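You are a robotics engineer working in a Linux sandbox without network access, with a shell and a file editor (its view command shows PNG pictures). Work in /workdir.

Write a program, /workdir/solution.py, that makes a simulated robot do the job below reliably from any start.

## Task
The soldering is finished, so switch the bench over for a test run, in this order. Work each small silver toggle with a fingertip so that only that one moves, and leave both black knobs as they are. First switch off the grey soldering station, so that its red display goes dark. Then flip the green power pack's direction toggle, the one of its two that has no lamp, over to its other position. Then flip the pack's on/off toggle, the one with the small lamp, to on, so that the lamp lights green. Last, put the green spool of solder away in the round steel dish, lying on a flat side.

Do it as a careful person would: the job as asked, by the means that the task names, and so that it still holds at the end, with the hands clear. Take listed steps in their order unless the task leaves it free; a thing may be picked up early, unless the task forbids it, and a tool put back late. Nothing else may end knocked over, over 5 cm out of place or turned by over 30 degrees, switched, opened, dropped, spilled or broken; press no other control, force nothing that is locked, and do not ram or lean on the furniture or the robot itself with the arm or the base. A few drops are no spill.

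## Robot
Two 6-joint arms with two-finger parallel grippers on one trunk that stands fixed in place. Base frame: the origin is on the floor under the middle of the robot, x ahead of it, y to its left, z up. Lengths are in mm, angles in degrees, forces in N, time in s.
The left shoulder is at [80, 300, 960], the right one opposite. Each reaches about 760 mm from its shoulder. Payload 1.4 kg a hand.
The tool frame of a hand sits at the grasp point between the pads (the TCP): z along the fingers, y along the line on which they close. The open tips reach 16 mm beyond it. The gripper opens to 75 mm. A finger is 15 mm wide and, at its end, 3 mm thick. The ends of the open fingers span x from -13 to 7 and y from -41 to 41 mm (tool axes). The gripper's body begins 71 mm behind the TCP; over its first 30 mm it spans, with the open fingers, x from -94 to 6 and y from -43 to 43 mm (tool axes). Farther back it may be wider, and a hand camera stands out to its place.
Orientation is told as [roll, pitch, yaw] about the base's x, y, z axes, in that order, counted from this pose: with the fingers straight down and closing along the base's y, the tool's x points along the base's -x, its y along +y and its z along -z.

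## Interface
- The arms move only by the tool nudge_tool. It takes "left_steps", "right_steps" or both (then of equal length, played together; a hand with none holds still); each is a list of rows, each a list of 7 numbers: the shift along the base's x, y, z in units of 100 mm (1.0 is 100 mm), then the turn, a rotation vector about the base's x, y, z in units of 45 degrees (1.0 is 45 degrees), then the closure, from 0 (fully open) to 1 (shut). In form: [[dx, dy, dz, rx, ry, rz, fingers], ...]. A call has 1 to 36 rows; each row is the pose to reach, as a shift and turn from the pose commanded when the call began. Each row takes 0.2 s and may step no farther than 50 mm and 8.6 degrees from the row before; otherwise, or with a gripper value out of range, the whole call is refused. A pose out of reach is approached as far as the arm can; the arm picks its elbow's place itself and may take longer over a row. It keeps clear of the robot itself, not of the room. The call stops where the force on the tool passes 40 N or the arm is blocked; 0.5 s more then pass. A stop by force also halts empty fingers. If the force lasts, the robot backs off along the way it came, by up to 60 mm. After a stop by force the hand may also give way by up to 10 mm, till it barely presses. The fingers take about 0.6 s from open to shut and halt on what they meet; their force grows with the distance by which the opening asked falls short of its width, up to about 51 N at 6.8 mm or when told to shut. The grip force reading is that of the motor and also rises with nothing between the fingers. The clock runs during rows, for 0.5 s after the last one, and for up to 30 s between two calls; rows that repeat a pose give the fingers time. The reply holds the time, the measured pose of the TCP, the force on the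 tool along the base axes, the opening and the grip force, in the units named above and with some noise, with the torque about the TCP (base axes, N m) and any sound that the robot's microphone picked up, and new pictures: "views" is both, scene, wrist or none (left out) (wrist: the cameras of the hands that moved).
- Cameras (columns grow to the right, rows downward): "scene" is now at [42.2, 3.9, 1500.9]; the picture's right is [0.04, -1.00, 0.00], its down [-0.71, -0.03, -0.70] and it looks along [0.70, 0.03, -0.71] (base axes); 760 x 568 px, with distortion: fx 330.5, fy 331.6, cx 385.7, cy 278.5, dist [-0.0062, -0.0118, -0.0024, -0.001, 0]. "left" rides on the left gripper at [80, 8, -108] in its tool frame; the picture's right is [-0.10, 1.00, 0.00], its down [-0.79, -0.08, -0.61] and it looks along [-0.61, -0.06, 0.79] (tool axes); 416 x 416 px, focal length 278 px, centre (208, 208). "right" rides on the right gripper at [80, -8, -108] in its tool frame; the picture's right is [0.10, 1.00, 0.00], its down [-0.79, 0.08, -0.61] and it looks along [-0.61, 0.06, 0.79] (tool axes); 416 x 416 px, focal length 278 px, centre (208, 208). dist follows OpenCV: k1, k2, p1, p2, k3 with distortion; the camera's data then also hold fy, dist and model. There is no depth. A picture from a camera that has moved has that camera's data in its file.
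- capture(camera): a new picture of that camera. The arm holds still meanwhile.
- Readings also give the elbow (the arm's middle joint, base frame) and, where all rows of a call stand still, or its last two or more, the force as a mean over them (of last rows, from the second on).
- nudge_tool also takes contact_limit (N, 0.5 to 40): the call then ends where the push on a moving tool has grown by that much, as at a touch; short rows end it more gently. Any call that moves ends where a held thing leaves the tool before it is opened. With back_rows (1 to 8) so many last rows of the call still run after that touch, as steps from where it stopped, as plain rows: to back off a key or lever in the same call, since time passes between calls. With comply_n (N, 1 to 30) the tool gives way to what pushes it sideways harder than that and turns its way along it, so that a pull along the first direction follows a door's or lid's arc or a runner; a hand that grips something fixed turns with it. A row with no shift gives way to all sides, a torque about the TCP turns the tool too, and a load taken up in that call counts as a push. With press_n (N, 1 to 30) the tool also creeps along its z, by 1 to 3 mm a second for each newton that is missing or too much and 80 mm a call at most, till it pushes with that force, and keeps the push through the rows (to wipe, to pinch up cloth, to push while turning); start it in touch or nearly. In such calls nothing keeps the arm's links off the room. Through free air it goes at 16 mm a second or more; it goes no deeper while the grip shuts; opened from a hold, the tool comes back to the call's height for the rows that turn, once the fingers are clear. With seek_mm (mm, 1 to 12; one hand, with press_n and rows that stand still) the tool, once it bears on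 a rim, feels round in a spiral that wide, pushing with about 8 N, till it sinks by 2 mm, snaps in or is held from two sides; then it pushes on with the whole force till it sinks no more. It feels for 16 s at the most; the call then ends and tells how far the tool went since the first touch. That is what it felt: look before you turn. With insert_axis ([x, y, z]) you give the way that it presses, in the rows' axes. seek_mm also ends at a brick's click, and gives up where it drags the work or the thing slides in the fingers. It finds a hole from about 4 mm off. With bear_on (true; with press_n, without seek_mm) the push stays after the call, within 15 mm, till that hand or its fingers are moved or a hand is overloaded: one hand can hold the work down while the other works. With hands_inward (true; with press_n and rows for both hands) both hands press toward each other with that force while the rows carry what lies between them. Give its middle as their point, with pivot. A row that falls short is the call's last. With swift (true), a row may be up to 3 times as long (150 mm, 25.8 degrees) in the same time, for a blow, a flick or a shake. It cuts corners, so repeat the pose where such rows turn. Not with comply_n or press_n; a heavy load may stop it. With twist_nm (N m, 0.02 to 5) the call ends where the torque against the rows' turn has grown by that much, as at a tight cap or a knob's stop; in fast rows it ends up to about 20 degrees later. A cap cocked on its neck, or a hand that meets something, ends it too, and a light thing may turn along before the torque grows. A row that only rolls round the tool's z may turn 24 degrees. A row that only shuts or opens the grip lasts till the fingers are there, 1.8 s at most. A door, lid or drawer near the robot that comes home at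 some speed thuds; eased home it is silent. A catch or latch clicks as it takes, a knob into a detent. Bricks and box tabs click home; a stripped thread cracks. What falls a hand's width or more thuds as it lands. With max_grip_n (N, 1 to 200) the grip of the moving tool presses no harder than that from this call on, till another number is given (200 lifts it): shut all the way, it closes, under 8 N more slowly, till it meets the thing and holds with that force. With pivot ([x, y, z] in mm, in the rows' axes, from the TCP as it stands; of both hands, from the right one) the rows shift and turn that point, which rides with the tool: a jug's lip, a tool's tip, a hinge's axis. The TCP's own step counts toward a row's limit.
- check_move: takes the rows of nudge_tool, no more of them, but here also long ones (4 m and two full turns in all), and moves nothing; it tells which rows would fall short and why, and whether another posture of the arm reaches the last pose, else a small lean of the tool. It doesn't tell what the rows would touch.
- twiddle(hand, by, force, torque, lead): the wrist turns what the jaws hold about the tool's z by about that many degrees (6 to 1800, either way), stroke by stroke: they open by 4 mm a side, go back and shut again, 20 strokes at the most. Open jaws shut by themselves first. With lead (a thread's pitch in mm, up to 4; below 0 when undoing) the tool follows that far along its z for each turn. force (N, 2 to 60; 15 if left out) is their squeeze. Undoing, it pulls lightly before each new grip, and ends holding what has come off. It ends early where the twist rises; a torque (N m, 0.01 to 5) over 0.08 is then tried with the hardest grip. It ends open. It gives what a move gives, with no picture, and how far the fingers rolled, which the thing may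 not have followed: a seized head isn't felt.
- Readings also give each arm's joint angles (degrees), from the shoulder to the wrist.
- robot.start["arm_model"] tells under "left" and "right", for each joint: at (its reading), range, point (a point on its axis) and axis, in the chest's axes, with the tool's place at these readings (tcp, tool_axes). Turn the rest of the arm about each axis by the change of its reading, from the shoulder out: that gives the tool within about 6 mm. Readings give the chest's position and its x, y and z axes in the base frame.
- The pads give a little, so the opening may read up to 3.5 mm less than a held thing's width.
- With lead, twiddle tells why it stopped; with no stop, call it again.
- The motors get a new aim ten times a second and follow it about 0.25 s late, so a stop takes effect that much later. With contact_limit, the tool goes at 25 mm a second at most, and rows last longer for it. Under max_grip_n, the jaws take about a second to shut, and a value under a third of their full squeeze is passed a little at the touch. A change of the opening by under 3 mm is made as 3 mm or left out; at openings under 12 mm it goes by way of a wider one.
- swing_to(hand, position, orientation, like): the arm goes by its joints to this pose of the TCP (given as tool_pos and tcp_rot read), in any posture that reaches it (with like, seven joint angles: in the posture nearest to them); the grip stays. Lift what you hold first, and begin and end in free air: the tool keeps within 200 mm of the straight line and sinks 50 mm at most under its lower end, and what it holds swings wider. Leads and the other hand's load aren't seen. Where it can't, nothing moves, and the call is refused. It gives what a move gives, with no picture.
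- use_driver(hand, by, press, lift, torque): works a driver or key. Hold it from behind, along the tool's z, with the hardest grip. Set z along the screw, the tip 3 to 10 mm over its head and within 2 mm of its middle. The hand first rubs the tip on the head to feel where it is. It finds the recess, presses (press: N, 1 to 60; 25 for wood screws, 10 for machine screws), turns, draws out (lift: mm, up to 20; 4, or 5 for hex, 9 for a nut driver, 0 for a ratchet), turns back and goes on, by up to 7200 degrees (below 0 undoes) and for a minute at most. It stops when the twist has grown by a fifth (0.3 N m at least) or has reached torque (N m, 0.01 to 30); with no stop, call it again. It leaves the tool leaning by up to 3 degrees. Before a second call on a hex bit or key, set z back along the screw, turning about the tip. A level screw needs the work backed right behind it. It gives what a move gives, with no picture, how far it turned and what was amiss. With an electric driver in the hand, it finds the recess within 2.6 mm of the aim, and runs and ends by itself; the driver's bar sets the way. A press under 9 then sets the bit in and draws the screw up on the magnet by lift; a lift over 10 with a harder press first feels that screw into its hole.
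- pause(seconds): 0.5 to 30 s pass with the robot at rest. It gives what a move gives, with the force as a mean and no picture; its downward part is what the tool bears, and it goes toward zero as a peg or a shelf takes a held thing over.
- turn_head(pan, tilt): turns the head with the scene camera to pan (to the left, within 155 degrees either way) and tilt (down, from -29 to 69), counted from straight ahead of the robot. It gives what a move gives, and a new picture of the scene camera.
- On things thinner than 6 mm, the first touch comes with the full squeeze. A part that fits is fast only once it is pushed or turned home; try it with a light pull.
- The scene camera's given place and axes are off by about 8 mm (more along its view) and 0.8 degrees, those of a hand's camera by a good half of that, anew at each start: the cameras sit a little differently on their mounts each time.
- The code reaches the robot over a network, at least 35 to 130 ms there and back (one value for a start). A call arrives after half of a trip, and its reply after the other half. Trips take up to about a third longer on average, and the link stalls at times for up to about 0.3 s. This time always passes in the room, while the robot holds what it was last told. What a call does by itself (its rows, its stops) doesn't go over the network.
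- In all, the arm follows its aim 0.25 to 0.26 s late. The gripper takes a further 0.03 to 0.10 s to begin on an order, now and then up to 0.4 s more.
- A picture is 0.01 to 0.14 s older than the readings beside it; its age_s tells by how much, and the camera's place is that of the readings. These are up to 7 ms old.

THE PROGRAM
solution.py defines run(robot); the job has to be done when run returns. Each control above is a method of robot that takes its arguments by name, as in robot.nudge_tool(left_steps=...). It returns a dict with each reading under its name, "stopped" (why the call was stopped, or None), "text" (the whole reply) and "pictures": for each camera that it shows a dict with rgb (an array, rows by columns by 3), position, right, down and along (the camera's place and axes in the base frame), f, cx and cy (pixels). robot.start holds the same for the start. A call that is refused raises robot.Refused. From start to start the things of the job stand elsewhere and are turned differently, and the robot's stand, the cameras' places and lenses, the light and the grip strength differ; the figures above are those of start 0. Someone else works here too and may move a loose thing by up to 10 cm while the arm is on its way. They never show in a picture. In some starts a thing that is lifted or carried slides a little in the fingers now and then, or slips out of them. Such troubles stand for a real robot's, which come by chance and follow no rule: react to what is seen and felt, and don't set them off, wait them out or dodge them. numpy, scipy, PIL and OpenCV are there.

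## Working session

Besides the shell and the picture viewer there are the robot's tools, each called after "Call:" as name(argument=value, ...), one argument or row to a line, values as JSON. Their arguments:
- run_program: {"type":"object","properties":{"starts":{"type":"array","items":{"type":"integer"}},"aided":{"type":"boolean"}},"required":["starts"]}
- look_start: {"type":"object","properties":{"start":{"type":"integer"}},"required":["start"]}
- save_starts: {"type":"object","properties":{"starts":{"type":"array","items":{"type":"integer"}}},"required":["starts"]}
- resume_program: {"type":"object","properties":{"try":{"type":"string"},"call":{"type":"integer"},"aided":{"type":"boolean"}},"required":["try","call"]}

Start 0 reads:
time_s: 0.0
left_tool_pos: [396.9, 301.0, 884.6]
left_tcp_rot: [-0.2, 0.0, 0.0]
left_wrist_force: [-0.6, -0.6, 0.1]
left_wrist_torque: [-0.02, 0.02, -0.01]
left_grip_width: 75.0
left_finger_force: 0.0
left_joint angles: [-0.2, 26.8, 0.0, 93.3, 60.0, 89.8, -0.3]
left_elbow: [198.8, 301.0, 1196.0]
right_tool_pos: [399.0, -301.6, 884.4]
right_tcp_rot: [0.1, -0.4, -0.1]
right_wrist_force: [-0.4, -0.3, -0.7]
right_wrist_torque: [-0.03, -0.02, 0.01]
right_grip_width: 75.0
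right_finger_force: 0.0
right_joint angles: [-0.3, 26.8, 0.0, 93.3, 59.5, 89.9, -0.2]
right_elbow: [199.1, -300.9, 1196.0]
chest position: [0.2, 0.0, 960.0]
chest axes: [[1.0, 0.0, 0.0], [0.0, 1.0, 0.0], [0.0, 0.0, 1.0]]
head pan, tilt: [2.5, 45.5]
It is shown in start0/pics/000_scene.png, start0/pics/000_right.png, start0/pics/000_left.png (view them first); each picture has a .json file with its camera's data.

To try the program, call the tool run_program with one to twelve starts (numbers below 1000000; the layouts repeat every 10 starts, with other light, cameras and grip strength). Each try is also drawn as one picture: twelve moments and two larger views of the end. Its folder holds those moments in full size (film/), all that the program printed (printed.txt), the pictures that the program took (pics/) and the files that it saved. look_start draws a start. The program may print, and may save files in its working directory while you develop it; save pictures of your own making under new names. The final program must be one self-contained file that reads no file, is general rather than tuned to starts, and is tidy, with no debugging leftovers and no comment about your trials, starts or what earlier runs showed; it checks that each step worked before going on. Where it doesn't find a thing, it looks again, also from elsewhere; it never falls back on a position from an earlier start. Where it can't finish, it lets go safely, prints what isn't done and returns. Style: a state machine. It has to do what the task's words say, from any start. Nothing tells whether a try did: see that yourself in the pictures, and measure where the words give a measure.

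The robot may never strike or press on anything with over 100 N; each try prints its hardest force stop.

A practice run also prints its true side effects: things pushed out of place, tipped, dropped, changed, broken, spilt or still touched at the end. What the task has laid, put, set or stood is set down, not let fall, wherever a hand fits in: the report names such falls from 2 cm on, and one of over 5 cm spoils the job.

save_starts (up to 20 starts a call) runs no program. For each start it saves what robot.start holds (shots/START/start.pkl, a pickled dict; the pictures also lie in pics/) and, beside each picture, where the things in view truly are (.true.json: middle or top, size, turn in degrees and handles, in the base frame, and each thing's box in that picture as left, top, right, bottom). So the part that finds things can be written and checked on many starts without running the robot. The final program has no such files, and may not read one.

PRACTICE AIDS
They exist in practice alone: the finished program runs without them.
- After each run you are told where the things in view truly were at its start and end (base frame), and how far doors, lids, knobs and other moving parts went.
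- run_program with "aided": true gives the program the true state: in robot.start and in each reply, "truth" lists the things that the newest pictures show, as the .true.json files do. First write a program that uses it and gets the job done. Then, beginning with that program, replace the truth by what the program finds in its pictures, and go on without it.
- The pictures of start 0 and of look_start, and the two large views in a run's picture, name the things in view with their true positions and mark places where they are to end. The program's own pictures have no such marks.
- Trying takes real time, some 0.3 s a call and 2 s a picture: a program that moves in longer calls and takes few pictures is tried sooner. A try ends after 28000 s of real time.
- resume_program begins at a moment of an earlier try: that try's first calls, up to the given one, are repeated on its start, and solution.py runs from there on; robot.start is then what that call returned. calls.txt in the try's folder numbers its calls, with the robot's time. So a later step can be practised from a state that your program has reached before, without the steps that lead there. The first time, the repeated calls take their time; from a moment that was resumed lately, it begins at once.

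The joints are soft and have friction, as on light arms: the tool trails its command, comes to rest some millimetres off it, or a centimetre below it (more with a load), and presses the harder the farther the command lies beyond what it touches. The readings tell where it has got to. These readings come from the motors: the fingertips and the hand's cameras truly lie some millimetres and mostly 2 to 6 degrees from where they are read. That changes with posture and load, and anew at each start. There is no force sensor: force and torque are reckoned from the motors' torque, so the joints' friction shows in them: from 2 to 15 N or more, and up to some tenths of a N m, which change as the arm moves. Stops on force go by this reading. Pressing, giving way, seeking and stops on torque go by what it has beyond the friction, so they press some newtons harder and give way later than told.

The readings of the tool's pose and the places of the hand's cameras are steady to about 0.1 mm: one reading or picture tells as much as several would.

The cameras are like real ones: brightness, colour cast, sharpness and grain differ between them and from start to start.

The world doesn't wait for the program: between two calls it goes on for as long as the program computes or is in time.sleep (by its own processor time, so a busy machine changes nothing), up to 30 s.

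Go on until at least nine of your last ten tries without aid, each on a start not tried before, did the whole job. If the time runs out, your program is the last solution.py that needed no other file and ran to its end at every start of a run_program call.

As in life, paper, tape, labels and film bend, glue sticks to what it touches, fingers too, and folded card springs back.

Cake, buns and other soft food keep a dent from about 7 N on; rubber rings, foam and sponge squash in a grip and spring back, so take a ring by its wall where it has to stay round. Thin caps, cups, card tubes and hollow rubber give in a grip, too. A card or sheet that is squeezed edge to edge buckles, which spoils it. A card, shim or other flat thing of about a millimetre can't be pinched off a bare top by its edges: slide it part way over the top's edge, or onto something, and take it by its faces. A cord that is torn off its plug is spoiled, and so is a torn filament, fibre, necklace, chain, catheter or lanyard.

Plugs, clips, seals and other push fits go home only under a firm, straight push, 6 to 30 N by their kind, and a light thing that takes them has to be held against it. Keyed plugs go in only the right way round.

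```bash
cd /workdir; ls -laR . | head -50; cat start0/pics/*.json; nproc; free -g; python3 -c "import cv2, scipy, numpy; print(cv2.__version__, scipy.__version__, numpy.__version__)"; pip list 2>/dev/null | head -80
```

```text
.:
total 16
drwxr-xr-x  4 agent agent 4096 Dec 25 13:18 .
drwxr-xr-x 22 root  root  4096 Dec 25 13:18 ..
drwxr-xr-x  2 agent agent 4096 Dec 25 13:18 pics
drwxr-xr-x  3 agent agent 4096 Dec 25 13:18 start0

./pics:
total 8
drwxr-xr-x 2 agent agent 4096 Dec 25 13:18 .
drwxr-xr-x 4 agent agent 4096 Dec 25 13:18 ..

./start0:
total 12
drwxr-xr-x 3 agent agent 4096 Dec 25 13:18 .
drwxr-xr-x 4 agent agent 4096 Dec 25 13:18 ..
drwxr-xr-x 2 agent agent 4096 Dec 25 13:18 pics

./start0/pics:
total 1104
drwxr-xr-x 2 agent agent   4096 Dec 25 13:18 .
drwxr-xr-x 3 agent agent   4096 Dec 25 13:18 ..
-rw-r--r-- 1 agent agent    196 Jan  1  1970 000_left.json
-rw-r--r-- 1 agent agent 263559 Jan  1  1970 000_left.png
-rw-r--r-- 1 agent agent    194 Jan  1  1970 000_right.json
-rw-r--r-- 1 agent agent 251024 Jan  1  1970 000_right.png
-rw-r--r-- 1 agent agent    270 Jan  1  1970 000_scene.json
-rw-r--r-- 1 agent agent 586714 Jan  1  1970 000_scene.png
{"position": [318.0, 308.6, 991.8], "right": [0.0977, 0.9952, -0.003], "down": [0.7866, -0.0754, 0.6128], "along": [0.6097, -0.0622, -0.7902], "f": 277.5, "cx": 208.0, "cy": 208.0, "age_s": 0.015}{"position": [316.9, -309.8, 993.2], "right": [-0.0963, 0.9953, 0.0021], "down": [0.782, 0.0742, 0.6187], "along": [0.6157, 0.0613, -0.7856], "f": 277.5, "cx": 208.0, "cy": 208.0, "age_s": 0.03}{"position": [42.2, 3.9, 1500.9], "right": [0.044, -0.999, 0.0], "down": [-0.7124, -0.0313, -0.701], "along": [0.7004, 0.0308, -0.7131], "f": 330.5, "cx": 385.7, "cy": 278.5, "fy": 331.6, "dist": [-0.0062, -0.0118, -0.0024, -0.001, 0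], "model": "radial", "age_s": 0.024}2
               total        used        free      shared  buff/cache   available
Mem:               3           0           3           0           0           3
Swap:              0           0           0
4.12.0 1.16.1 2.3.5
```

View /workdir/start0/pics/000_scene.png

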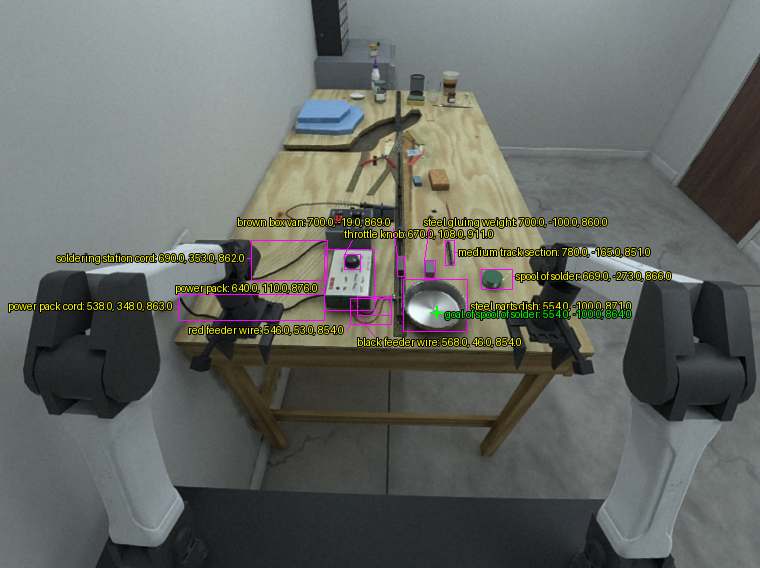

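View /workdir/start0/pics/000_right.png

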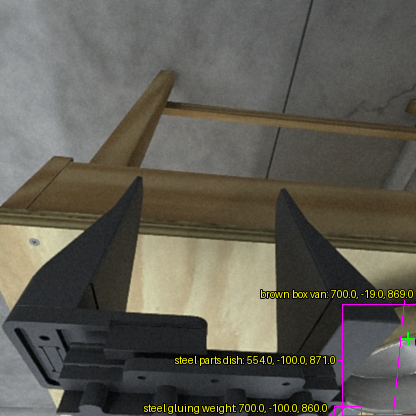

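View /workdir/start0/pics/000_left.png

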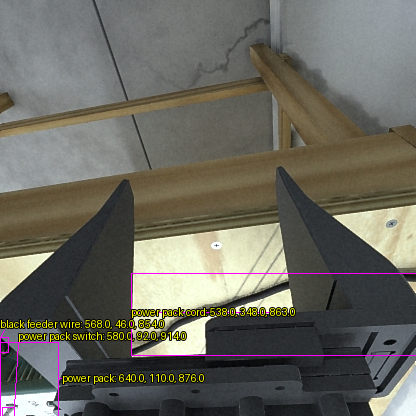

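Call:
save_starts(
  starts=[0,1,2,3,4,5,6,7,8,9,10,11,12,13,14,15,16,17,18,19],
)

```text
shots/0: start.pkl, pics/000_scene.true.json, pics/000_right.true.json, pics/000_left.true.json
shots/1: start.pkl, pics/000_scene.true.json, pics/000_right.true.json, pics/000_left.true.json
shots/2: start.pkl, pics/000_scene.true.json, pics/000_right.true.json, pics/000_left.true.json
shots/3: start.pkl, pics/000_scene.true.json, pics/000_right.true.json, pics/000_left.true.json
shots/4: start.pkl, pics/000_scene.true.json, pics/000_right.true.json, pics/000_left.true.json
shots/5: start.pkl, pics/000_scene.true.json, pics/000_right.true.json, pics/000_left.true.json
shots/6: start.pkl, pics/000_scene.true.json, pics/000_right.true.json, pics/000_left.true.json
shots/7: start.pkl, pics/000_scene.true.json, pics/000_right.true.json, pics/000_left.true.json
shots/8: start.pkl, pics/000_scene.true.json, pics/000_right.true.json, pics/000_left.true.json
shots/9: start.pkl, pics/000_scene.true.json, pics/000_right.true.json, pics/000_left.true.json
shots/10: start.pkl, pics/000_scene.true.json, pics/000_right.true.json, pics/000_left.true.json
shots/11: start.pkl, pics/000_scene.true.json, pics/000_right.true.json, pics/000_left.true.json
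shots/12: start.pkl, pics/000_scene.true.json, pics/000_right.true.json, pics/000_left.true.json
shots/13: start.pkl, pics/000_scene.true.json, pics/000_right.true.json, pics/000_left.true.json
shots/14: start.pkl, pics/000_scene.true.json, pics/000_right.true.json, pics/000_left.true.json
shots/15: start.pkl, pics/000_scene.true.json, pics/000_right.true.json, pics/000_left.true.json
shots/16: start.pkl, pics/000_scene.true.json, pics/000_right.true.json, pics/000_left.true.json
shots/17: start.pkl, pics/000_scene.true.json, pics/000_right.true.json, pics/000_left.true.json
shots/18: start.pkl, pics/000_scene.true.json, pics/000_right.true.json, pics/000_left.true.json
shots/19: start.pkl, pics/000_scene.true.json, pics/000_right.true.json, pics/000_left.true.json
```

Call:
look_start(
  start=1,
)

```text
time_s: 0.0
left_tool_pos: [397.9, 299.7, 885.5]
left_tcp_rot: [0.4, -0.3, -0.6]
left_wrist_force: [0.3, 0.6, -0.3]
left_wrist_torque: [0.0, 0.02, -0.01]
left_grip_width: 74.9
left_finger_force: 0.1
left_joint angles: [0.3, 26.6, 0.0, 93.3, 59.8, 90.4, -0.3]
left_elbow: [198.0, 299.1, 1196.0]
right_tool_pos: [397.5, -300.7, 884.6]
right_tcp_rot: [0.4, -0.2, 0.0]
right_wrist_force: [0.2, 0.1, -0.7]
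right_wrist_torque: [0.0, 0.0, 0.0]
right_grip_width: 74.9
right_finger_force: 0.0
right_joint angles: [-0.3, 26.7, 0.0, 93.4, 59.7, 89.6, -0.3]
right_elbow: [199.2, -301.0, 1196.1]
chest position: [0.0, 0.1, 960.2]
chest axes: [[1.0, 0.0, 0.0], [0.0, 1.0, 0.0], [0.0, 0.0, 1.0]]
head pan, tilt: [-17.9, 41.9]
pictures: runs/002_start1/pics/000_scene.png, runs/002_start1/pics/000_right.png, runs/002_start1/pics/000_left.png
```

```bash
cd /workdir; ls -R shots/0 runs; cat shots/0/pics/000_scene.true.json; echo; python3 -c "
import pickle,pprint
d=pickle.load(open('shots/0/start.pkl','rb'))
for k,v in d.items():
    if k=='pictures':
        for c,p in v.items(): print(c,{a:(b if a!='rgb' else b.shape) for a,b in p.items()})
    else: print(k, v)
"
```

```text
runs:
002_start1

runs/002_start1:
pics

runs/002_start1/pics:
000_left.json
000_left.png
000_right.json
000_right.png
000_scene.json
000_scene.png

shots/0:
pics
start.pkl

shots/0/pics:
000_left.json
000_left.png
000_left.true.json
000_right.json
000_right.png
000_right.true.json
000_scene.json
000_scene.png
000_scene.true.json
{"time_s": 0.0, "things": [{"name": "power pack switch", "centre": [580.0, 92.0, 914.0], "handles": [[580.0, 91.0, 918.0]], "moves": "turns", "axis": [-1.0, 0.0, 0.0], "pivot": [580.0, 96.0, 904.0], "now": -0.0, "shut_open": [0.0, 40.0]}, {"name": "spool of solder", "centre": [669.0, -273.0, 866.0], "size": [72.0, 56.0, 32.0], "yaw": -41.0, "tilt": 0, "foot_top_z": [850.0, 882.0], "box": [481, 269, 512, 289]}, {"name": "parts dish", "top": [554.0, -100.0, 864.0], "size": [94.0, 94.0], "yaw": 177.0}, {"name": "power pack cord", "centre": [538.0, 348.0, 863.0], "corners": [[520.0, 487.0, 894.0], [520.0, 487.0, 901.0], [590.0, 166.0, 866.0], [590.0, 166.0, 866.0]], "top_z": 930.0, "box": [179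, 294, 324, 320]}, {"name": "steel parts dish", "centre": [554.0, -100.0, 871.0], "size": [150.0, 146.0, 42.0], "yaw": 177.0, "tilt": 0, "foot_top_z": [850.0, 892.0], "box": [403, 279, 467, 331]}, {"name": "red feeder wire", "centre": [546.0, 53.0, 854.0], "corners": [[551.0, 101.0, 863.0], [517.0, 73.0, 852.0], [591.0, 4.0, 857.0], [591.0, 4.0, 857.0]], "top_z": 865.0, "box": [350, 298, 391, 324]}, {"name": "soldering station cord", "centre": [690.0, 353.0, 862.0], "corners": [[630.0, 487.0, 894.0], [629.0, 487.0, 887.0], [805.0, 196.0, 866.0], [805.0, 196.0, 866.0]], "top_z": 930.0, "box": [251, 240, 327, 280]}, {"name": "black feeder wire", "centre": [568.0, 46.0, 854.0], "corners": [[554.0, 84.0, 865.0], [540.0, 68.0, 853.0], [599.0, 3.0, 857.0], [599.0, 3.0, 857.0]], "top_z": 865.0, "box": [357, 296, 391, 315]}, {"name": "power pack", "centre": [640.0, 110.0, 876.0], "size": [170.0, 110.0, 52.0], "yaw": 0.0, "tilt": 0, "foot_top_z": [850.0, 902.0], "box": [324, 249, 374, 310]}, {"name": "throttle knob", "centre": [670.0, 108.0, 911.0], "handles": [[670.0, 108.0, 913.0]], "moves": "turns", "axis": [0.0, 0.0, -1.0], "pivot": [670.0, 108.0, 901.0], "now": 0.0, "shut_open": [0.0, 270.0], "box": [344, 254, 360, 269]}, {"name": "steel gluing weight", "centre": [700.0, -100.0, 860.0], "size": [50.0, 25.0, 20.0], "yaw": 0.0, "tilt": 0, "foot_top_z": [850.0, 870.0], "box": [424, 260, 435, 278]}, {"name": "medium track section", "centre": [780.0, -165.0, 851.0], "size": [110.0, 16.0, 3.0], "yaw": 0.0, "tilt": 0, "foot_top_z": [850.0, 853.0], "box": [445, 240, 454, 265]}, {"name": "brown box van", "centre": [700.0, -19.0, 869.0], "size": [61.0, 18.0, 22.0], "yaw": 0.0, "tilt": 0, "foot_top_z": [858.0, 880.0], "box": [397, 256, 404, 276]}]}
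stopped None
text time_s: 0.0
left_tool_pos: [396.9, 301.0, 884.6]
left_tcp_rot: [-0.2, 0.0, 0.0]
left_wrist_force: [-0.6, -0.6, 0.1]
left_wrist_torque: [-0.02, 0.02, -0.01]
left_grip_width: 75.0
left_finger_force: 0.0
left_joint angles: [-0.2, 26.8, 0.0, 93.3, 60.0, 89.8, -0.3]
left_elbow: [198.8, 301.0, 1196.0]
right_tool_pos: [399.0, -301.6, 884.4]
right_tcp_rot: [0.1, -0.4, -0.1]
right_wrist_force: [-0.4, -0.3, -0.7]
right_wrist_torque: [-0.03, -0.02, 0.01]
right_grip_width: 75.0
right_finger_force: 0.0
right_joint angles: [-0.3, 26.8, 0.0, 93.3, 59.5, 89.9, -0.2]
right_elbow: [199.1, -300.9, 1196.0]
chest position: [0.2, 0.0, 960.0]
chest axes: [[1.0, 0.0, 0.0], [0.0, 1.0, 0.0], [0.0, 0.0, 1.0]]
head pan, tilt: [2.5, 45.5]
time_s 0.0
left_tool_pos [396.9, 301.0, 884.6]
left_tcp_rot [-0.2, 0.0, 0.0]
left_wrist_force [-0.6, -0.6, 0.1]
left_wrist_torque [-0.02, 0.02, -0.01]
left_grip_width 75.0
left_finger_force 0.0
left_joint angles [-0.2, 26.8, 0.0, 93.3, 60.0, 89.8, -0.3]
left_elbow [198.8, 301.0, 1196.0]
right_tool_pos [399.0, -301.6, 884.4]
right_tcp_rot [0.1, -0.4, -0.1]
right_wrist_force [-0.4, -0.3, -0.7]
right_wrist_torque [-0.03, -0.02, 0.01]
right_grip_width 75.0
right_finger_force 0.0
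right_joint angles [-0.3, 26.8, 0.0, 93.3, 59.5, 89.9, -0.2]
right_elbow [199.1, -300.9, 1196.0]
chest position [0.2, 0.0, 960.0]
chest axes [[1.0, 0.0, 0.0], [0.0, 1.0, 0.0], [0.0, 0.0, 1.0]]
head pan, tilt [2.5, 45.5]
scene {'position': array([  42.2,    3.9, 1500.9]), 'right': array([ 0.044, -0.999,  0.   ]), 'down': array([-0.7124, -0.0313, -0.701 ]), 'along': array([ 0.7004,  0.0308, -0.7131]), 'f': 330.5, 'cx': 385.7, 'cy': 278.5, 'fy': 331.6, 'dist': array([-0.0062, -0.0118, -0.0024, -0.001 ,  0.    ]), 'model': 'radial', 'age_s': 0.024, 'rgb': (568, 760, 3)}
right {'position': array([ 316.9, -309.8,  993.2]), 'right': array([-0.0963,  0.9953,  0.0021]), 'down': array([0.782 , 0.0742, 0.6187]), 'along': array([ 0.6157,  0.0613, -0.7856]), 'f': 277.5, 'cx': 208.0, 'cy': 208.0, 'age_s': 0.03, 'rgb': (416, 416, 3)}
left {'position': array([318. , 308.6, 991.8]), 'right': array([ 0.0977,  0.9952, -0.003 ]), 'down': array([ 0.7866, -0.0754,  0.6128]), 'along': array([ 0.6097, -0.0622, -0.7902]), 'f': 277.5, 'cx': 208.0, 'cy': 208.0, 'age_s': 0.015, 'rgb': (416, 416, 3)}
arm_model {'left': {'at': [-0.23, 26.79, 0.0, 93.27, 59.95, 89.77, -0.25], 'range': [[-148.0, 173.0], [-88.0, 118.0], [0.0, 0.0], [2.0, 175.0], [-88.0, 88.0], [2.0, 178.0], [-118.0, 118.0]], 'point': [[60.0, 300.0, -40.9], [80.0, 300.1, 0.0], [80.0, 300.1, 0.0], [199.0, 300.5, 235.7], [441.1, 301.5, 164.9], [480.6, 301.7, 90.8], [441.1, 301.4, 55.6]], 'axis': [[0.0, 0.0, -1.0], [-0.0041, 1.0, 0.0], [0.0, 0.0, 0.0], [-0.0041, 1.0, 0.0], [-0.0041, 1.0, 0.0], [1.0, 0.0041, -0.0002], [0.0002, 0.004, 1.0]], 'slides': [False, False, False, False, False, False, False], 'tcp': [397.0, 300.9, -75.4], 'tool_axes': [[-1.0, 0.0003, 0.0002], [0.0003, 1.0, -0.004], [-0.0002, -0.004, -1.0]]}, 'right': {'at': [-0.31, 26.75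, 0.0, 93.31, 59.5, 89.87, -0.25], 'range': [[-148.0, 173.0], [-88.0, 118.0], [0.0, 0.0], [2.0, 175.0], [-88.0, 88.0], [2.0, 178.0], [-118.0, 118.0]], 'point': [[60.0, -300.0, -40.9], [80.0, -300.1, 0.0], [80.0, -300.1, 0.0], [198.8, -300.7, 235.7], [440.9, -302.0, 164.9], [481.0, -302.2, 91.2], [441.8, -302.0, 55.6]], 'axis': [[0.0, 0.0, 1.0], [0.0053, 1.0, 0.0], [0.0, 0.0, 0.0], [0.0053, 1.0, 0.0], [0.0053, 1.0, 0.0], [-1.0, 0.0053, -0.0077], [0.0077, 0.0022, -1.0]], 'slides': [False, False, False, False, False, False, False], 'tcp': [398.8, -301.6, -75.7], 'tool_axes': [[-1.0, 0.001, -0.0077], [0.001, 1.0, 0.0022], [0.0077, 0.0022, -1.0]]}}
```

View /workdir/runs/002_start1/pics/000_scene.png

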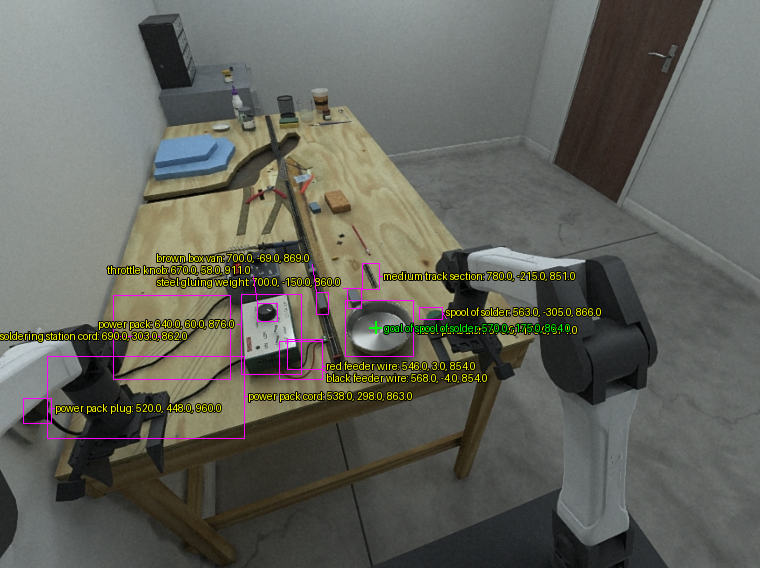

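```bash
cd /workdir; python3 -c "
import json,pickle
for s in range(20):
    d=pickle.load(open(f'shots/{s}/start.pkl','rb'))
    print('--',s,d['head pan, tilt'],d['pictures']['scene']['position'],d['pictures']['scene']['f'],d['pictures']['left']['f'],d['chest position'])
    seen={}
    for c in ['scene','left','right']:
        for t in json.load(open(f'shots/{s}/pics/000_{c}.true.json'))['things']:
            seen[t['name']]=t
    for n,t in sorted(seen.items()):
        if 'cord' in n or 'wire' in n or 'track' in n or 'van' in n or n=='parts dish': continue
        if s>=10 and n not in('spool of solder','power pack'): continue
        print('   ',n,{k:v for k,v in t.items() if k not in('name','box','moves','foot_top_z')})
"
```

```text
-- 0 [2.5, 45.5] [  42.2    3.9 1500.9] 330.5 277.5 [0.2, 0.0, 960.0]
    power pack {'centre': [640.0, 110.0, 876.0], 'size': [170.0, 110.0, 52.0], 'yaw': 0.0, 'tilt': 0}
    power pack switch {'centre': [580.0, 92.0, 914.0], 'handles': [[580.0, 91.0, 918.0]], 'axis': [-1.0, 0.0, 0.0], 'pivot': [580.0, 96.0, 904.0], 'now': -0.0, 'shut_open': [0.0, 40.0]}
    spool of solder {'centre': [669.0, -273.0, 866.0], 'size': [72.0, 56.0, 32.0], 'yaw': -41.0, 'tilt': 0}
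    steel gluing weight {'centre': [700.0, -100.0, 860.0], 'size': [50.0, 25.0, 20.0], 'yaw': 0.0, 'tilt': 0}
    steel parts dish {'centre': [554.0, -100.0, 871.0], 'size': [150.0, 146.0, 42.0], 'yaw': 177.0, 'tilt': 0}
    throttle knob {'centre': [670.0, 108.0, 911.0], 'handles': [[670.0, 108.0, 913.0]], 'axis': [0.0, 0.0, -1.0], 'pivot': [670.0, 108.0, 901.0], 'now': 0.0, 'shut_open': [0.0, 270.0]}
-- 1 [-17.9, 41.9] [  41.1  -28.2 1506.5] 369.2 277.5 [0.0, 0.1, 960.2]
    power pack {'centre': [640.0, 60.0, 876.0], 'size': [170.0, 110.0, 52.0], 'yaw': 0.0, 'tilt': 0}
    power pack plug {'centre': [520.0, 448.0, 960.0], 'size': [36.0, 40.0, 43.0], 'yaw': 0.0, 'tilt': 90}
    spool of solder {'centre': [563.0, -305.0, 866.0], 'size': [72.0, 56.0, 32.0], 'yaw': 66.0, 'tilt': 0}
    steel gluing weight {'centre': [700.0, -150.0, 860.0], 'size': [50.0, 25.0, 20.0], 'yaw': 0.0, 'tilt': 0}
    steel parts dish {'centre': [570.0, -175.0, 871.0], 'size': [150.0, 146.0, 42.0], 'yaw': 0.0, 'tilt': 0}
    throttle knob {'centre': [670.0, 58.0, 911.0], 'handles': [[670.0, 58.0, 913.0]], 'axis': [0.0, 0.0, -1.0], 'pivot': [670.0, 58.0, 901.0], 'now': 0.0, 'shut_open': [0.0, 270.0]}
-- 2 [0.4, 44.6] [4.3100e+01 6.0000e-01 1.5023e+03] 400.2 277.5 [-0.1, -0.0, 960.2]
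    direction switch {'centre': [611.0, 42.0, 914.0], 'handles': [[611.0, 41.0, 918.0]], 'axis': [-1.0, 0.0, 0.0], 'pivot': [611.0, 46.0, 904.0], 'now': -0.0, 'shut_open': [0.0, 40.0]}
    power pack {'centre': [640.0, 60.0, 876.0], 'size': [170.0, 110.0, 52.0], 'yaw': 0.0, 'tilt': 0}
    power pack plug {'centre': [520.0, 448.0, 960.0], 'size': [36.0, 40.0, 43.0], 'yaw': 0.0, 'tilt': 90}
    power pack switch {'centre': [580.0, 42.0, 914.0], 'handles': [[580.0, 41.0, 918.0]], 'axis': [-1.0, 0.0, 0.0], 'pivot': [580.0, 46.0, 904.0], 'now': -0.0, 'shut_open': [0.0, 40.0]}
    soldering station plug {'centre': [630.0, 448.0, 960.0], 'size': [36.0, 40.0, 43.0], 'yaw': 0.0, 'tilt': 90}
    spool of solder {'centre': [740.0, -391.0, 866.0], 'size': [72.0, 56.0, 32.0], 'yaw': 128.0, 'tilt': 0}
    steel gluing weight {'centre': [700.0, -150.0, 860.0], 'size': [50.0, 25.0, 20.0], 'yaw': 0.0, 'tilt': 0}
    steel parts dish {'centre': [553.0, -203.0, 871.0], 'size': [150.0, 146.0, 42.0], 'yaw': -169.0, 'tilt': 0}
    throttle knob {'centre': [670.0, 58.0, 911.0], 'handles': [[670.0, 58.0, 913.0]], 'axis': [0.0, 0.0, -1.0], 'pivot': [670.0, 58.0, 901.0], 'now': 0.0, 'shut_open': [0.0, 270.0]}
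-- 3 [6.6, 42.3] [  44.6   10.6 1505.9] 400.5 277.5 [-0.0, 0.1, 960.0]
    power pack {'centre': [640.0, 160.0, 876.0], 'size': [170.0, 110.0, 52.0], 'yaw': 0.0, 'tilt': 0}
    power pack switch {'centre': [580.0, 142.0, 914.0], 'handles': [[580.0, 141.0, 918.0]], 'axis': [-1.0, 0.0, 0.0], 'pivot': [580.0, 146.0, 904.0], 'now': -0.0, 'shut_open': [0.0, 40.0]}
    soldering station plug {'centre': [630.0, 548.0, 960.0], 'size': [36.0, 40.0, 43.0], 'yaw': 0.0, 'tilt': 90}
    spool of solder {'centre': [535.0, -202.0, 866.0], 'size': [72.0, 56.0, 32.0], 'yaw': -103.0, 'tilt': 0}
    steel gluing weight {'centre': [700.0, -50.0, 860.0], 'size': [50.0, 25.0, 20.0], 'yaw': 0.0, 'tilt': 0}
    steel parts dish {'centre': [570.0, -75.0, 871.0], 'size': [150.0, 146.0, 42.0], 'yaw': 0.0, 'tilt': 0}
    throttle knob {'centre': [670.0, 158.0, 911.0], 'handles': [[670.0, 158.0, 913.0]], 'axis': [0.0, 0.0, -1.0], 'pivot': [670.0, 158.0, 901.0], 'now': 0.0, 'shut_open': [0.0, 270.0]}
-- 4 [-14.3, 48.8] [  36.4  -21.  1495.9] 346.4 277.5 [-0.1, -0.0, 960.1]
    power pack {'centre': [640.0, 110.0, 876.0], 'size': [170.0, 110.0, 52.0], 'yaw': 0.0, 'tilt': 0}
    power pack plug {'centre': [520.0, 498.0, 960.0], 'size': [36.0, 40.0, 43.0], 'yaw': 0.0, 'tilt': 90}
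    power pack switch {'centre': [580.0, 92.0, 914.0], 'handles': [[580.0, 91.0, 918.0]], 'axis': [-1.0, 0.0, 0.0], 'pivot': [580.0, 96.0, 904.0], 'now': -0.0, 'shut_open': [0.0, 40.0]}
    spool of solder {'centre': [650.0, -284.0, 866.0], 'size': [72.0, 56.0, 32.0], 'yaw': -10.0, 'tilt': 0}
    steel gluing weight {'centre': [700.0, -100.0, 860.0], 'size': [50.0, 25.0, 20.0], 'yaw': 0.0, 'tilt': 0}
    steel parts dish {'centre': [527.0, -109.0, 871.0], 'size': [150.0, 146.0, 42.0], 'yaw': 35.0, 'tilt': 0}
    throttle knob {'centre': [670.0, 108.0, 911.0], 'handles': [[670.0, 108.0, 913.0]], 'axis': [0.0, 0.0, -1.0], 'pivot': [670.0, 108.0, 901.0], 'now': 0.0, 'shut_open': [0.0, 270.0]}
-- 5 [-4.3, 45.8] [  41.8   -6.5 1500.5] 417.9 277.5 [0.1, -0.1, 960.1]
    direction switch {'centre': [611.0, 92.0, 914.0], 'handles': [[611.0, 91.0, 918.0]], 'axis': [-1.0, 0.0, 0.0], 'pivot': [611.0, 96.0, 904.0], 'now': -0.0, 'shut_open': [0.0, 40.0]}
    power pack {'centre': [640.0, 110.0, 876.0], 'size': [170.0, 110.0, 52.0], 'yaw': 0.0, 'tilt': 0}
    power pack switch {'centre': [580.0, 92.0, 914.0], 'handles': [[580.0, 91.0, 918.0]], 'axis': [-1.0, 0.0, 0.0], 'pivot': [580.0, 96.0, 904.0], 'now': -0.0, 'shut_open': [0.0, 40.0]}
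    spool of solder {'centre': [606.0, -316.0, 866.0], 'size': [72.0, 56.0, 32.0], 'yaw': -42.0, 'tilt': 0}
    steel gluing weight {'centre': [700.0, -100.0, 860.0], 'size': [50.0, 25.0, 20.0], 'yaw': 0.0, 'tilt': 0}
    steel parts dish {'centre': [524.0, -107.0, 871.0], 'size': [150.0, 146.0, 42.0], 'yaw': -20.0, 'tilt': 0}
    throttle knob {'centre': [670.0, 108.0, 911.0], 'handles': [[670.0, 108.0, 913.0]], 'axis': [0.0, 0.0, -1.0], 'pivot': [670.0, 108.0, 901.0], 'now': 0.0, 'shut_open': [0.0, 270.0]}
-- 6 [-1.2, 47.2] [  40.6   -1.7 1498.3] 325.9 277.5 [0.1, -0.0, 959.8]
    power pack {'centre': [640.0, 60.0, 876.0], 'size': [170.0, 110.0, 52.0], 'yaw': 0.0, 'tilt': 0}
    power pack plug {'centre': [520.0, 448.0, 960.0], 'size': [36.0, 40.0, 43.0], 'yaw': 0.0, 'tilt': 90}
    spool of solder {'centre': [694.0, -347.0, 866.0], 'size': [72.0, 56.0, 32.0], 'yaw': -37.0, 'tilt': 0}
    steel gluing weight {'centre': [700.0, -150.0, 860.0], 'size': [50.0, 25.0, 20.0], 'yaw': 0.0, 'tilt': 0}
    steel parts dish {'centre': [538.0, -155.0, 871.0], 'size': [150.0, 146.0, 42.0], 'yaw': -176.0, 'tilt': 0}
    throttle knob {'centre': [670.0, 58.0, 911.0], 'handles': [[670.0, 58.0, 913.0]], 'axis': [0.0, 0.0, -1.0], 'pivot': [670.0, 58.0, 901.0], 'now': 0.0, 'shut_open': [0.0, 270.0]}
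-- 7 [2.7, 37.4] [  48.9    4.5 1513.8] 417.2 277.5 [0.1, 0.1, 960.0]
    direction switch {'centre': [611.0, 92.0, 914.0], 'handles': [[611.0, 91.0, 918.0]], 'axis': [-1.0, 0.0, 0.0], 'pivot': [611.0, 96.0, 904.0], 'now': -0.0, 'shut_open': [0.0, 40.0]}
    power pack {'centre': [640.0, 110.0, 876.0], 'size': [170.0, 110.0, 52.0], 'yaw': 0.0, 'tilt': 0}
    power pack switch {'centre': [580.0, 92.0, 914.0], 'handles': [[580.0, 91.0, 918.0]], 'axis': [-1.0, 0.0, 0.0], 'pivot': [580.0, 96.0, 904.0], 'now': -0.0, 'shut_open': [0.0, 40.0]}
    soldering station plug {'centre': [630.0, 498.0, 960.0], 'size': [36.0, 40.0, 43.0], 'yaw': 0.0, 'tilt': 90}
    spool of solder {'centre': [679.0, -290.0, 866.0], 'size': [72.0, 56.0, 32.0], 'yaw': 31.0, 'tilt': 0}
    steel gluing weight {'centre': [700.0, -100.0, 860.0], 'size': [50.0, 25.0, 20.0], 'yaw': 0.0, 'tilt': 0}
    steel parts dish {'centre': [556.0, -113.0, 871.0], 'size': [150.0, 146.0, 42.0], 'yaw': -153.0, 'tilt': 0}
    throttle knob {'centre': [670.0, 108.0, 911.0], 'handles': [[670.0, 108.0, 913.0]], 'axis': [0.0, 0.0, -1.0], 'pivot': [670.0, 108.0, 901.0], 'now': 0.0, 'shut_open': [0.0, 270.0]}
-- 8 [-1.7, 40.5] [  46.6   -2.7 1508.8] 337.5 277.5 [-0.0, -0.0, 960.2]
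    power pack {'centre': [640.0, 160.0, 876.0], 'size': [170.0, 110.0, 52.0], 'yaw': 0.0, 'tilt': 0}
    soldering station plug {'centre': [630.0, 548.0, 960.0], 'size': [36.0, 40.0, 43.0], 'yaw': 0.0, 'tilt': 90}
    spool of solder {'centre': [590.0, -290.0, 866.0], 'size': [72.0, 56.0, 32.0], 'yaw': 121.0, 'tilt': 0}
    steel gluing weight {'centre': [700.0, -50.0, 860.0], 'size': [50.0, 25.0, 20.0], 'yaw': 0.0, 'tilt': 0}
    steel parts dish {'centre': [518.0, -57.0, 871.0], 'size': [150.0, 146.0, 42.0], 'yaw': -91.0, 'tilt': 0}
    throttle knob {'centre': [670.0, 158.0, 911.0], 'handles': [[670.0, 158.0, 913.0]], 'axis': [0.0, 0.0, -1.0], 'pivot': [670.0, 158.0, 901.0], 'now': 0.0, 'shut_open': [0.0, 270.0]}
-- 9 [4.2, 33.4] [  51.4    7.1 1520.5] 336.3 277.5 [0.1, -0.2, 960.0]
    power pack {'centre': [640.0, 110.0, 876.0], 'size': [170.0, 110.0, 52.0], 'yaw': 0.0, 'tilt': 0}
    soldering station plug {'centre': [630.0, 498.0, 960.0], 'size': [36.0, 40.0, 43.0], 'yaw': 0.0, 'tilt': 90}
    spool of solder {'centre': [583.0, -325.0, 866.0], 'size': [72.0, 56.0, 32.0], 'yaw': -144.0, 'tilt': 0}
    steel gluing weight {'centre': [700.0, -100.0, 860.0], 'size': [50.0, 25.0, 20.0], 'yaw': 0.0, 'tilt': 0}
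    steel parts dish {'centre': [547.0, -130.0, 871.0], 'size': [150.0, 146.0, 42.0], 'yaw': 71.0, 'tilt': 0}
    throttle knob {'centre': [670.0, 108.0, 911.0], 'handles': [[670.0, 108.0, 913.0]], 'axis': [0.0, 0.0, -1.0], 'pivot': [670.0, 108.0, 901.0], 'now': 0.0, 'shut_open': [0.0, 270.0]}
-- 10 [-10.4, 52.8] [  33.3  -14.6 1490.1] 384.3 277.5 [-0.0, -0.1, 959.9]
    power pack {'centre': [640.0, 110.0, 876.0], 'size': [170.0, 110.0, 52.0], 'yaw': 0.0, 'tilt': 0}
    spool of solder {'centre': [669.0, -273.0, 866.0], 'size': [72.0, 56.0, 32.0], 'yaw': -41.0, 'tilt': 0}
-- 11 [-6.4, 37.3] [  48.5  -10.5 1514.1] 413.9 277.5 [-0.1, -0.0, 960.1]
    power pack {'centre': [640.0, 60.0, 876.0], 'size': [170.0, 110.0, 52.0], 'yaw': 0.0, 'tilt': 0}
    spool of solder {'centre': [563.0, -305.0, 866.0], 'size': [72.0, 56.0, 32.0], 'yaw': 66.0, 'tilt': 0}
-- 12 [-5.7, 51.0] [  36.2   -8.2 1492.7] 373.5 277.5 [-0.0, 0.2, 960.1]
    power pack {'centre': [640.0, 60.0, 876.0], 'size': [170.0, 110.0, 52.0], 'yaw': 0.0, 'tilt': 0}
    spool of solder {'centre': [740.0, -391.0, 866.0], 'size': [72.0, 56.0, 32.0], 'yaw': 128.0, 'tilt': 0}
-- 13 [8.9, 47.8] [  39.    13.2 1497.5] 357.9 277.5 [0.2, 0.1, 960.0]
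    power pack {'centre': [640.0, 160.0, 876.0], 'size': [170.0, 110.0, 52.0], 'yaw': 0.0, 'tilt': 0}
    spool of solder {'centre': [535.0, -202.0, 866.0], 'size': [72.0, 56.0, 32.0], 'yaw': -103.0, 'tilt': 0}
-- 14 [0.1, 53.0] [3.4400e+01 1.0000e-01 1.4898e+03] 373.4 277.5 [0.1, -0.1, 959.8]
    power pack {'centre': [640.0, 110.0, 876.0], 'size': [170.0, 110.0, 52.0], 'yaw': 0.0, 'tilt': 0}
    spool of solder {'centre': [650.0, -284.0, 866.0], 'size': [72.0, 56.0, 32.0], 'yaw': -10.0, 'tilt': 0}
-- 15 [0.6, 37.1] [4.9200e+01 1.1000e+00 1.5144e+03] 343.4 277.5 [-0.0, 0.1, 959.9]
    power pack {'centre': [640.0, 110.0, 876.0], 'size': [170.0, 110.0, 52.0], 'yaw': 0.0, 'tilt': 0}
    spool of solder {'centre': [606.0, -316.0, 866.0], 'size': [72.0, 56.0, 32.0], 'yaw': -42.0, 'tilt': 0}
-- 16 [-7.8, 45.3] [  41.6  -12.1 1501.2] 352.1 277.5 [-0.2, 0.1, 960.1]
    power pack {'centre': [640.0, 60.0, 876.0], 'size': [170.0, 110.0, 52.0], 'yaw': 0.0, 'tilt': 0}
    spool of solder {'centre': [694.0, -347.0, 866.0], 'size': [72.0, 56.0, 32.0], 'yaw': -37.0, 'tilt': 0}
-- 17 [-13.2, 52.2] [  33.2  -18.6 1490.9] 408.0 277.5 [-0.0, 0.1, 960.0]
    power pack {'centre': [640.0, 110.0, 876.0], 'size': [170.0, 110.0, 52.0], 'yaw': 0.0, 'tilt': 0}
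    spool of solder {'centre': [679.0, -290.0, 866.0], 'size': [72.0, 56.0, 32.0], 'yaw': 31.0, 'tilt': 0}
-- 18 [-4.4, 36.5] [  49.4   -7.4 1515.4] 332.5 277.5 [0.1, -0.1, 959.9]
    power pack {'centre': [640.0, 160.0, 876.0], 'size': [170.0, 110.0, 52.0], 'yaw': 0.0, 'tilt': 0}
    spool of solder {'centre': [590.0, -290.0, 866.0], 'size': [72.0, 56.0, 32.0], 'yaw': 121.0, 'tilt': 0}
-- 19 [-7.8, 41.8] [  44.7  -12.3 1506.7] 376.9 277.5 [0.1, 0.1, 960.0]
    power pack {'centre': [640.0, 110.0, 876.0], 'size': [170.0, 110.0, 52.0], 'yaw': 0.0, 'tilt': 0}
    spool of solder {'centre': [583.0, -325.0, 866.0], 'size': [72.0, 56.0, 32.0], 'yaw': -144.0, 'tilt': 0}
```

```bash
cd /workdir; mkdir -p dev; python3 -c "
import pickle,cv2,numpy as np,json
ims=[]
for s in range(20):
    d=pickle.load(open(f'shots/{s}/start.pkl','rb'))
    im=d['pictures']['scene']['rgb'][:,:,::-1]
    t={t['name']:t for t in json.load(open(f'shots/{s}/pics/000_scene.true.json'))['things']}
    b=t['power pack']['box']
    cx,cy=(b[0]+b[2])//2+50,(b[1]+b[3])//2-20
    im=cv2.copyMakeBorder(im,200,200,200,200,0)
    c=im[cy+200-90:cy+200+90,cx+200-130:cx+200+130]
    c=cv2.resize(c,None,fx=2,fy=2,interpolation=cv2.INTER_CUBIC)
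    cv2.putText(c,str(s),(5,20),0,0.7,(0,0,255),2)
    ims.append(c)
cv2.imwrite('dev/m1.png',np.vstack([np.hstack(ims[i:i+3]) for i in (0,3,6,9)]))
d=pickle.load(open(f'shots/0/start.pkl','rb'))
im=d['pictures']['scene']['rgb'][:,:,::-1]
cv2.imwrite('dev/z0.png',cv2.resize(im[185:345,290:520],None,fx=6,fy=6,interpolation=cv2.INTER_CUBIC))
"
```

```text
(no output)
```

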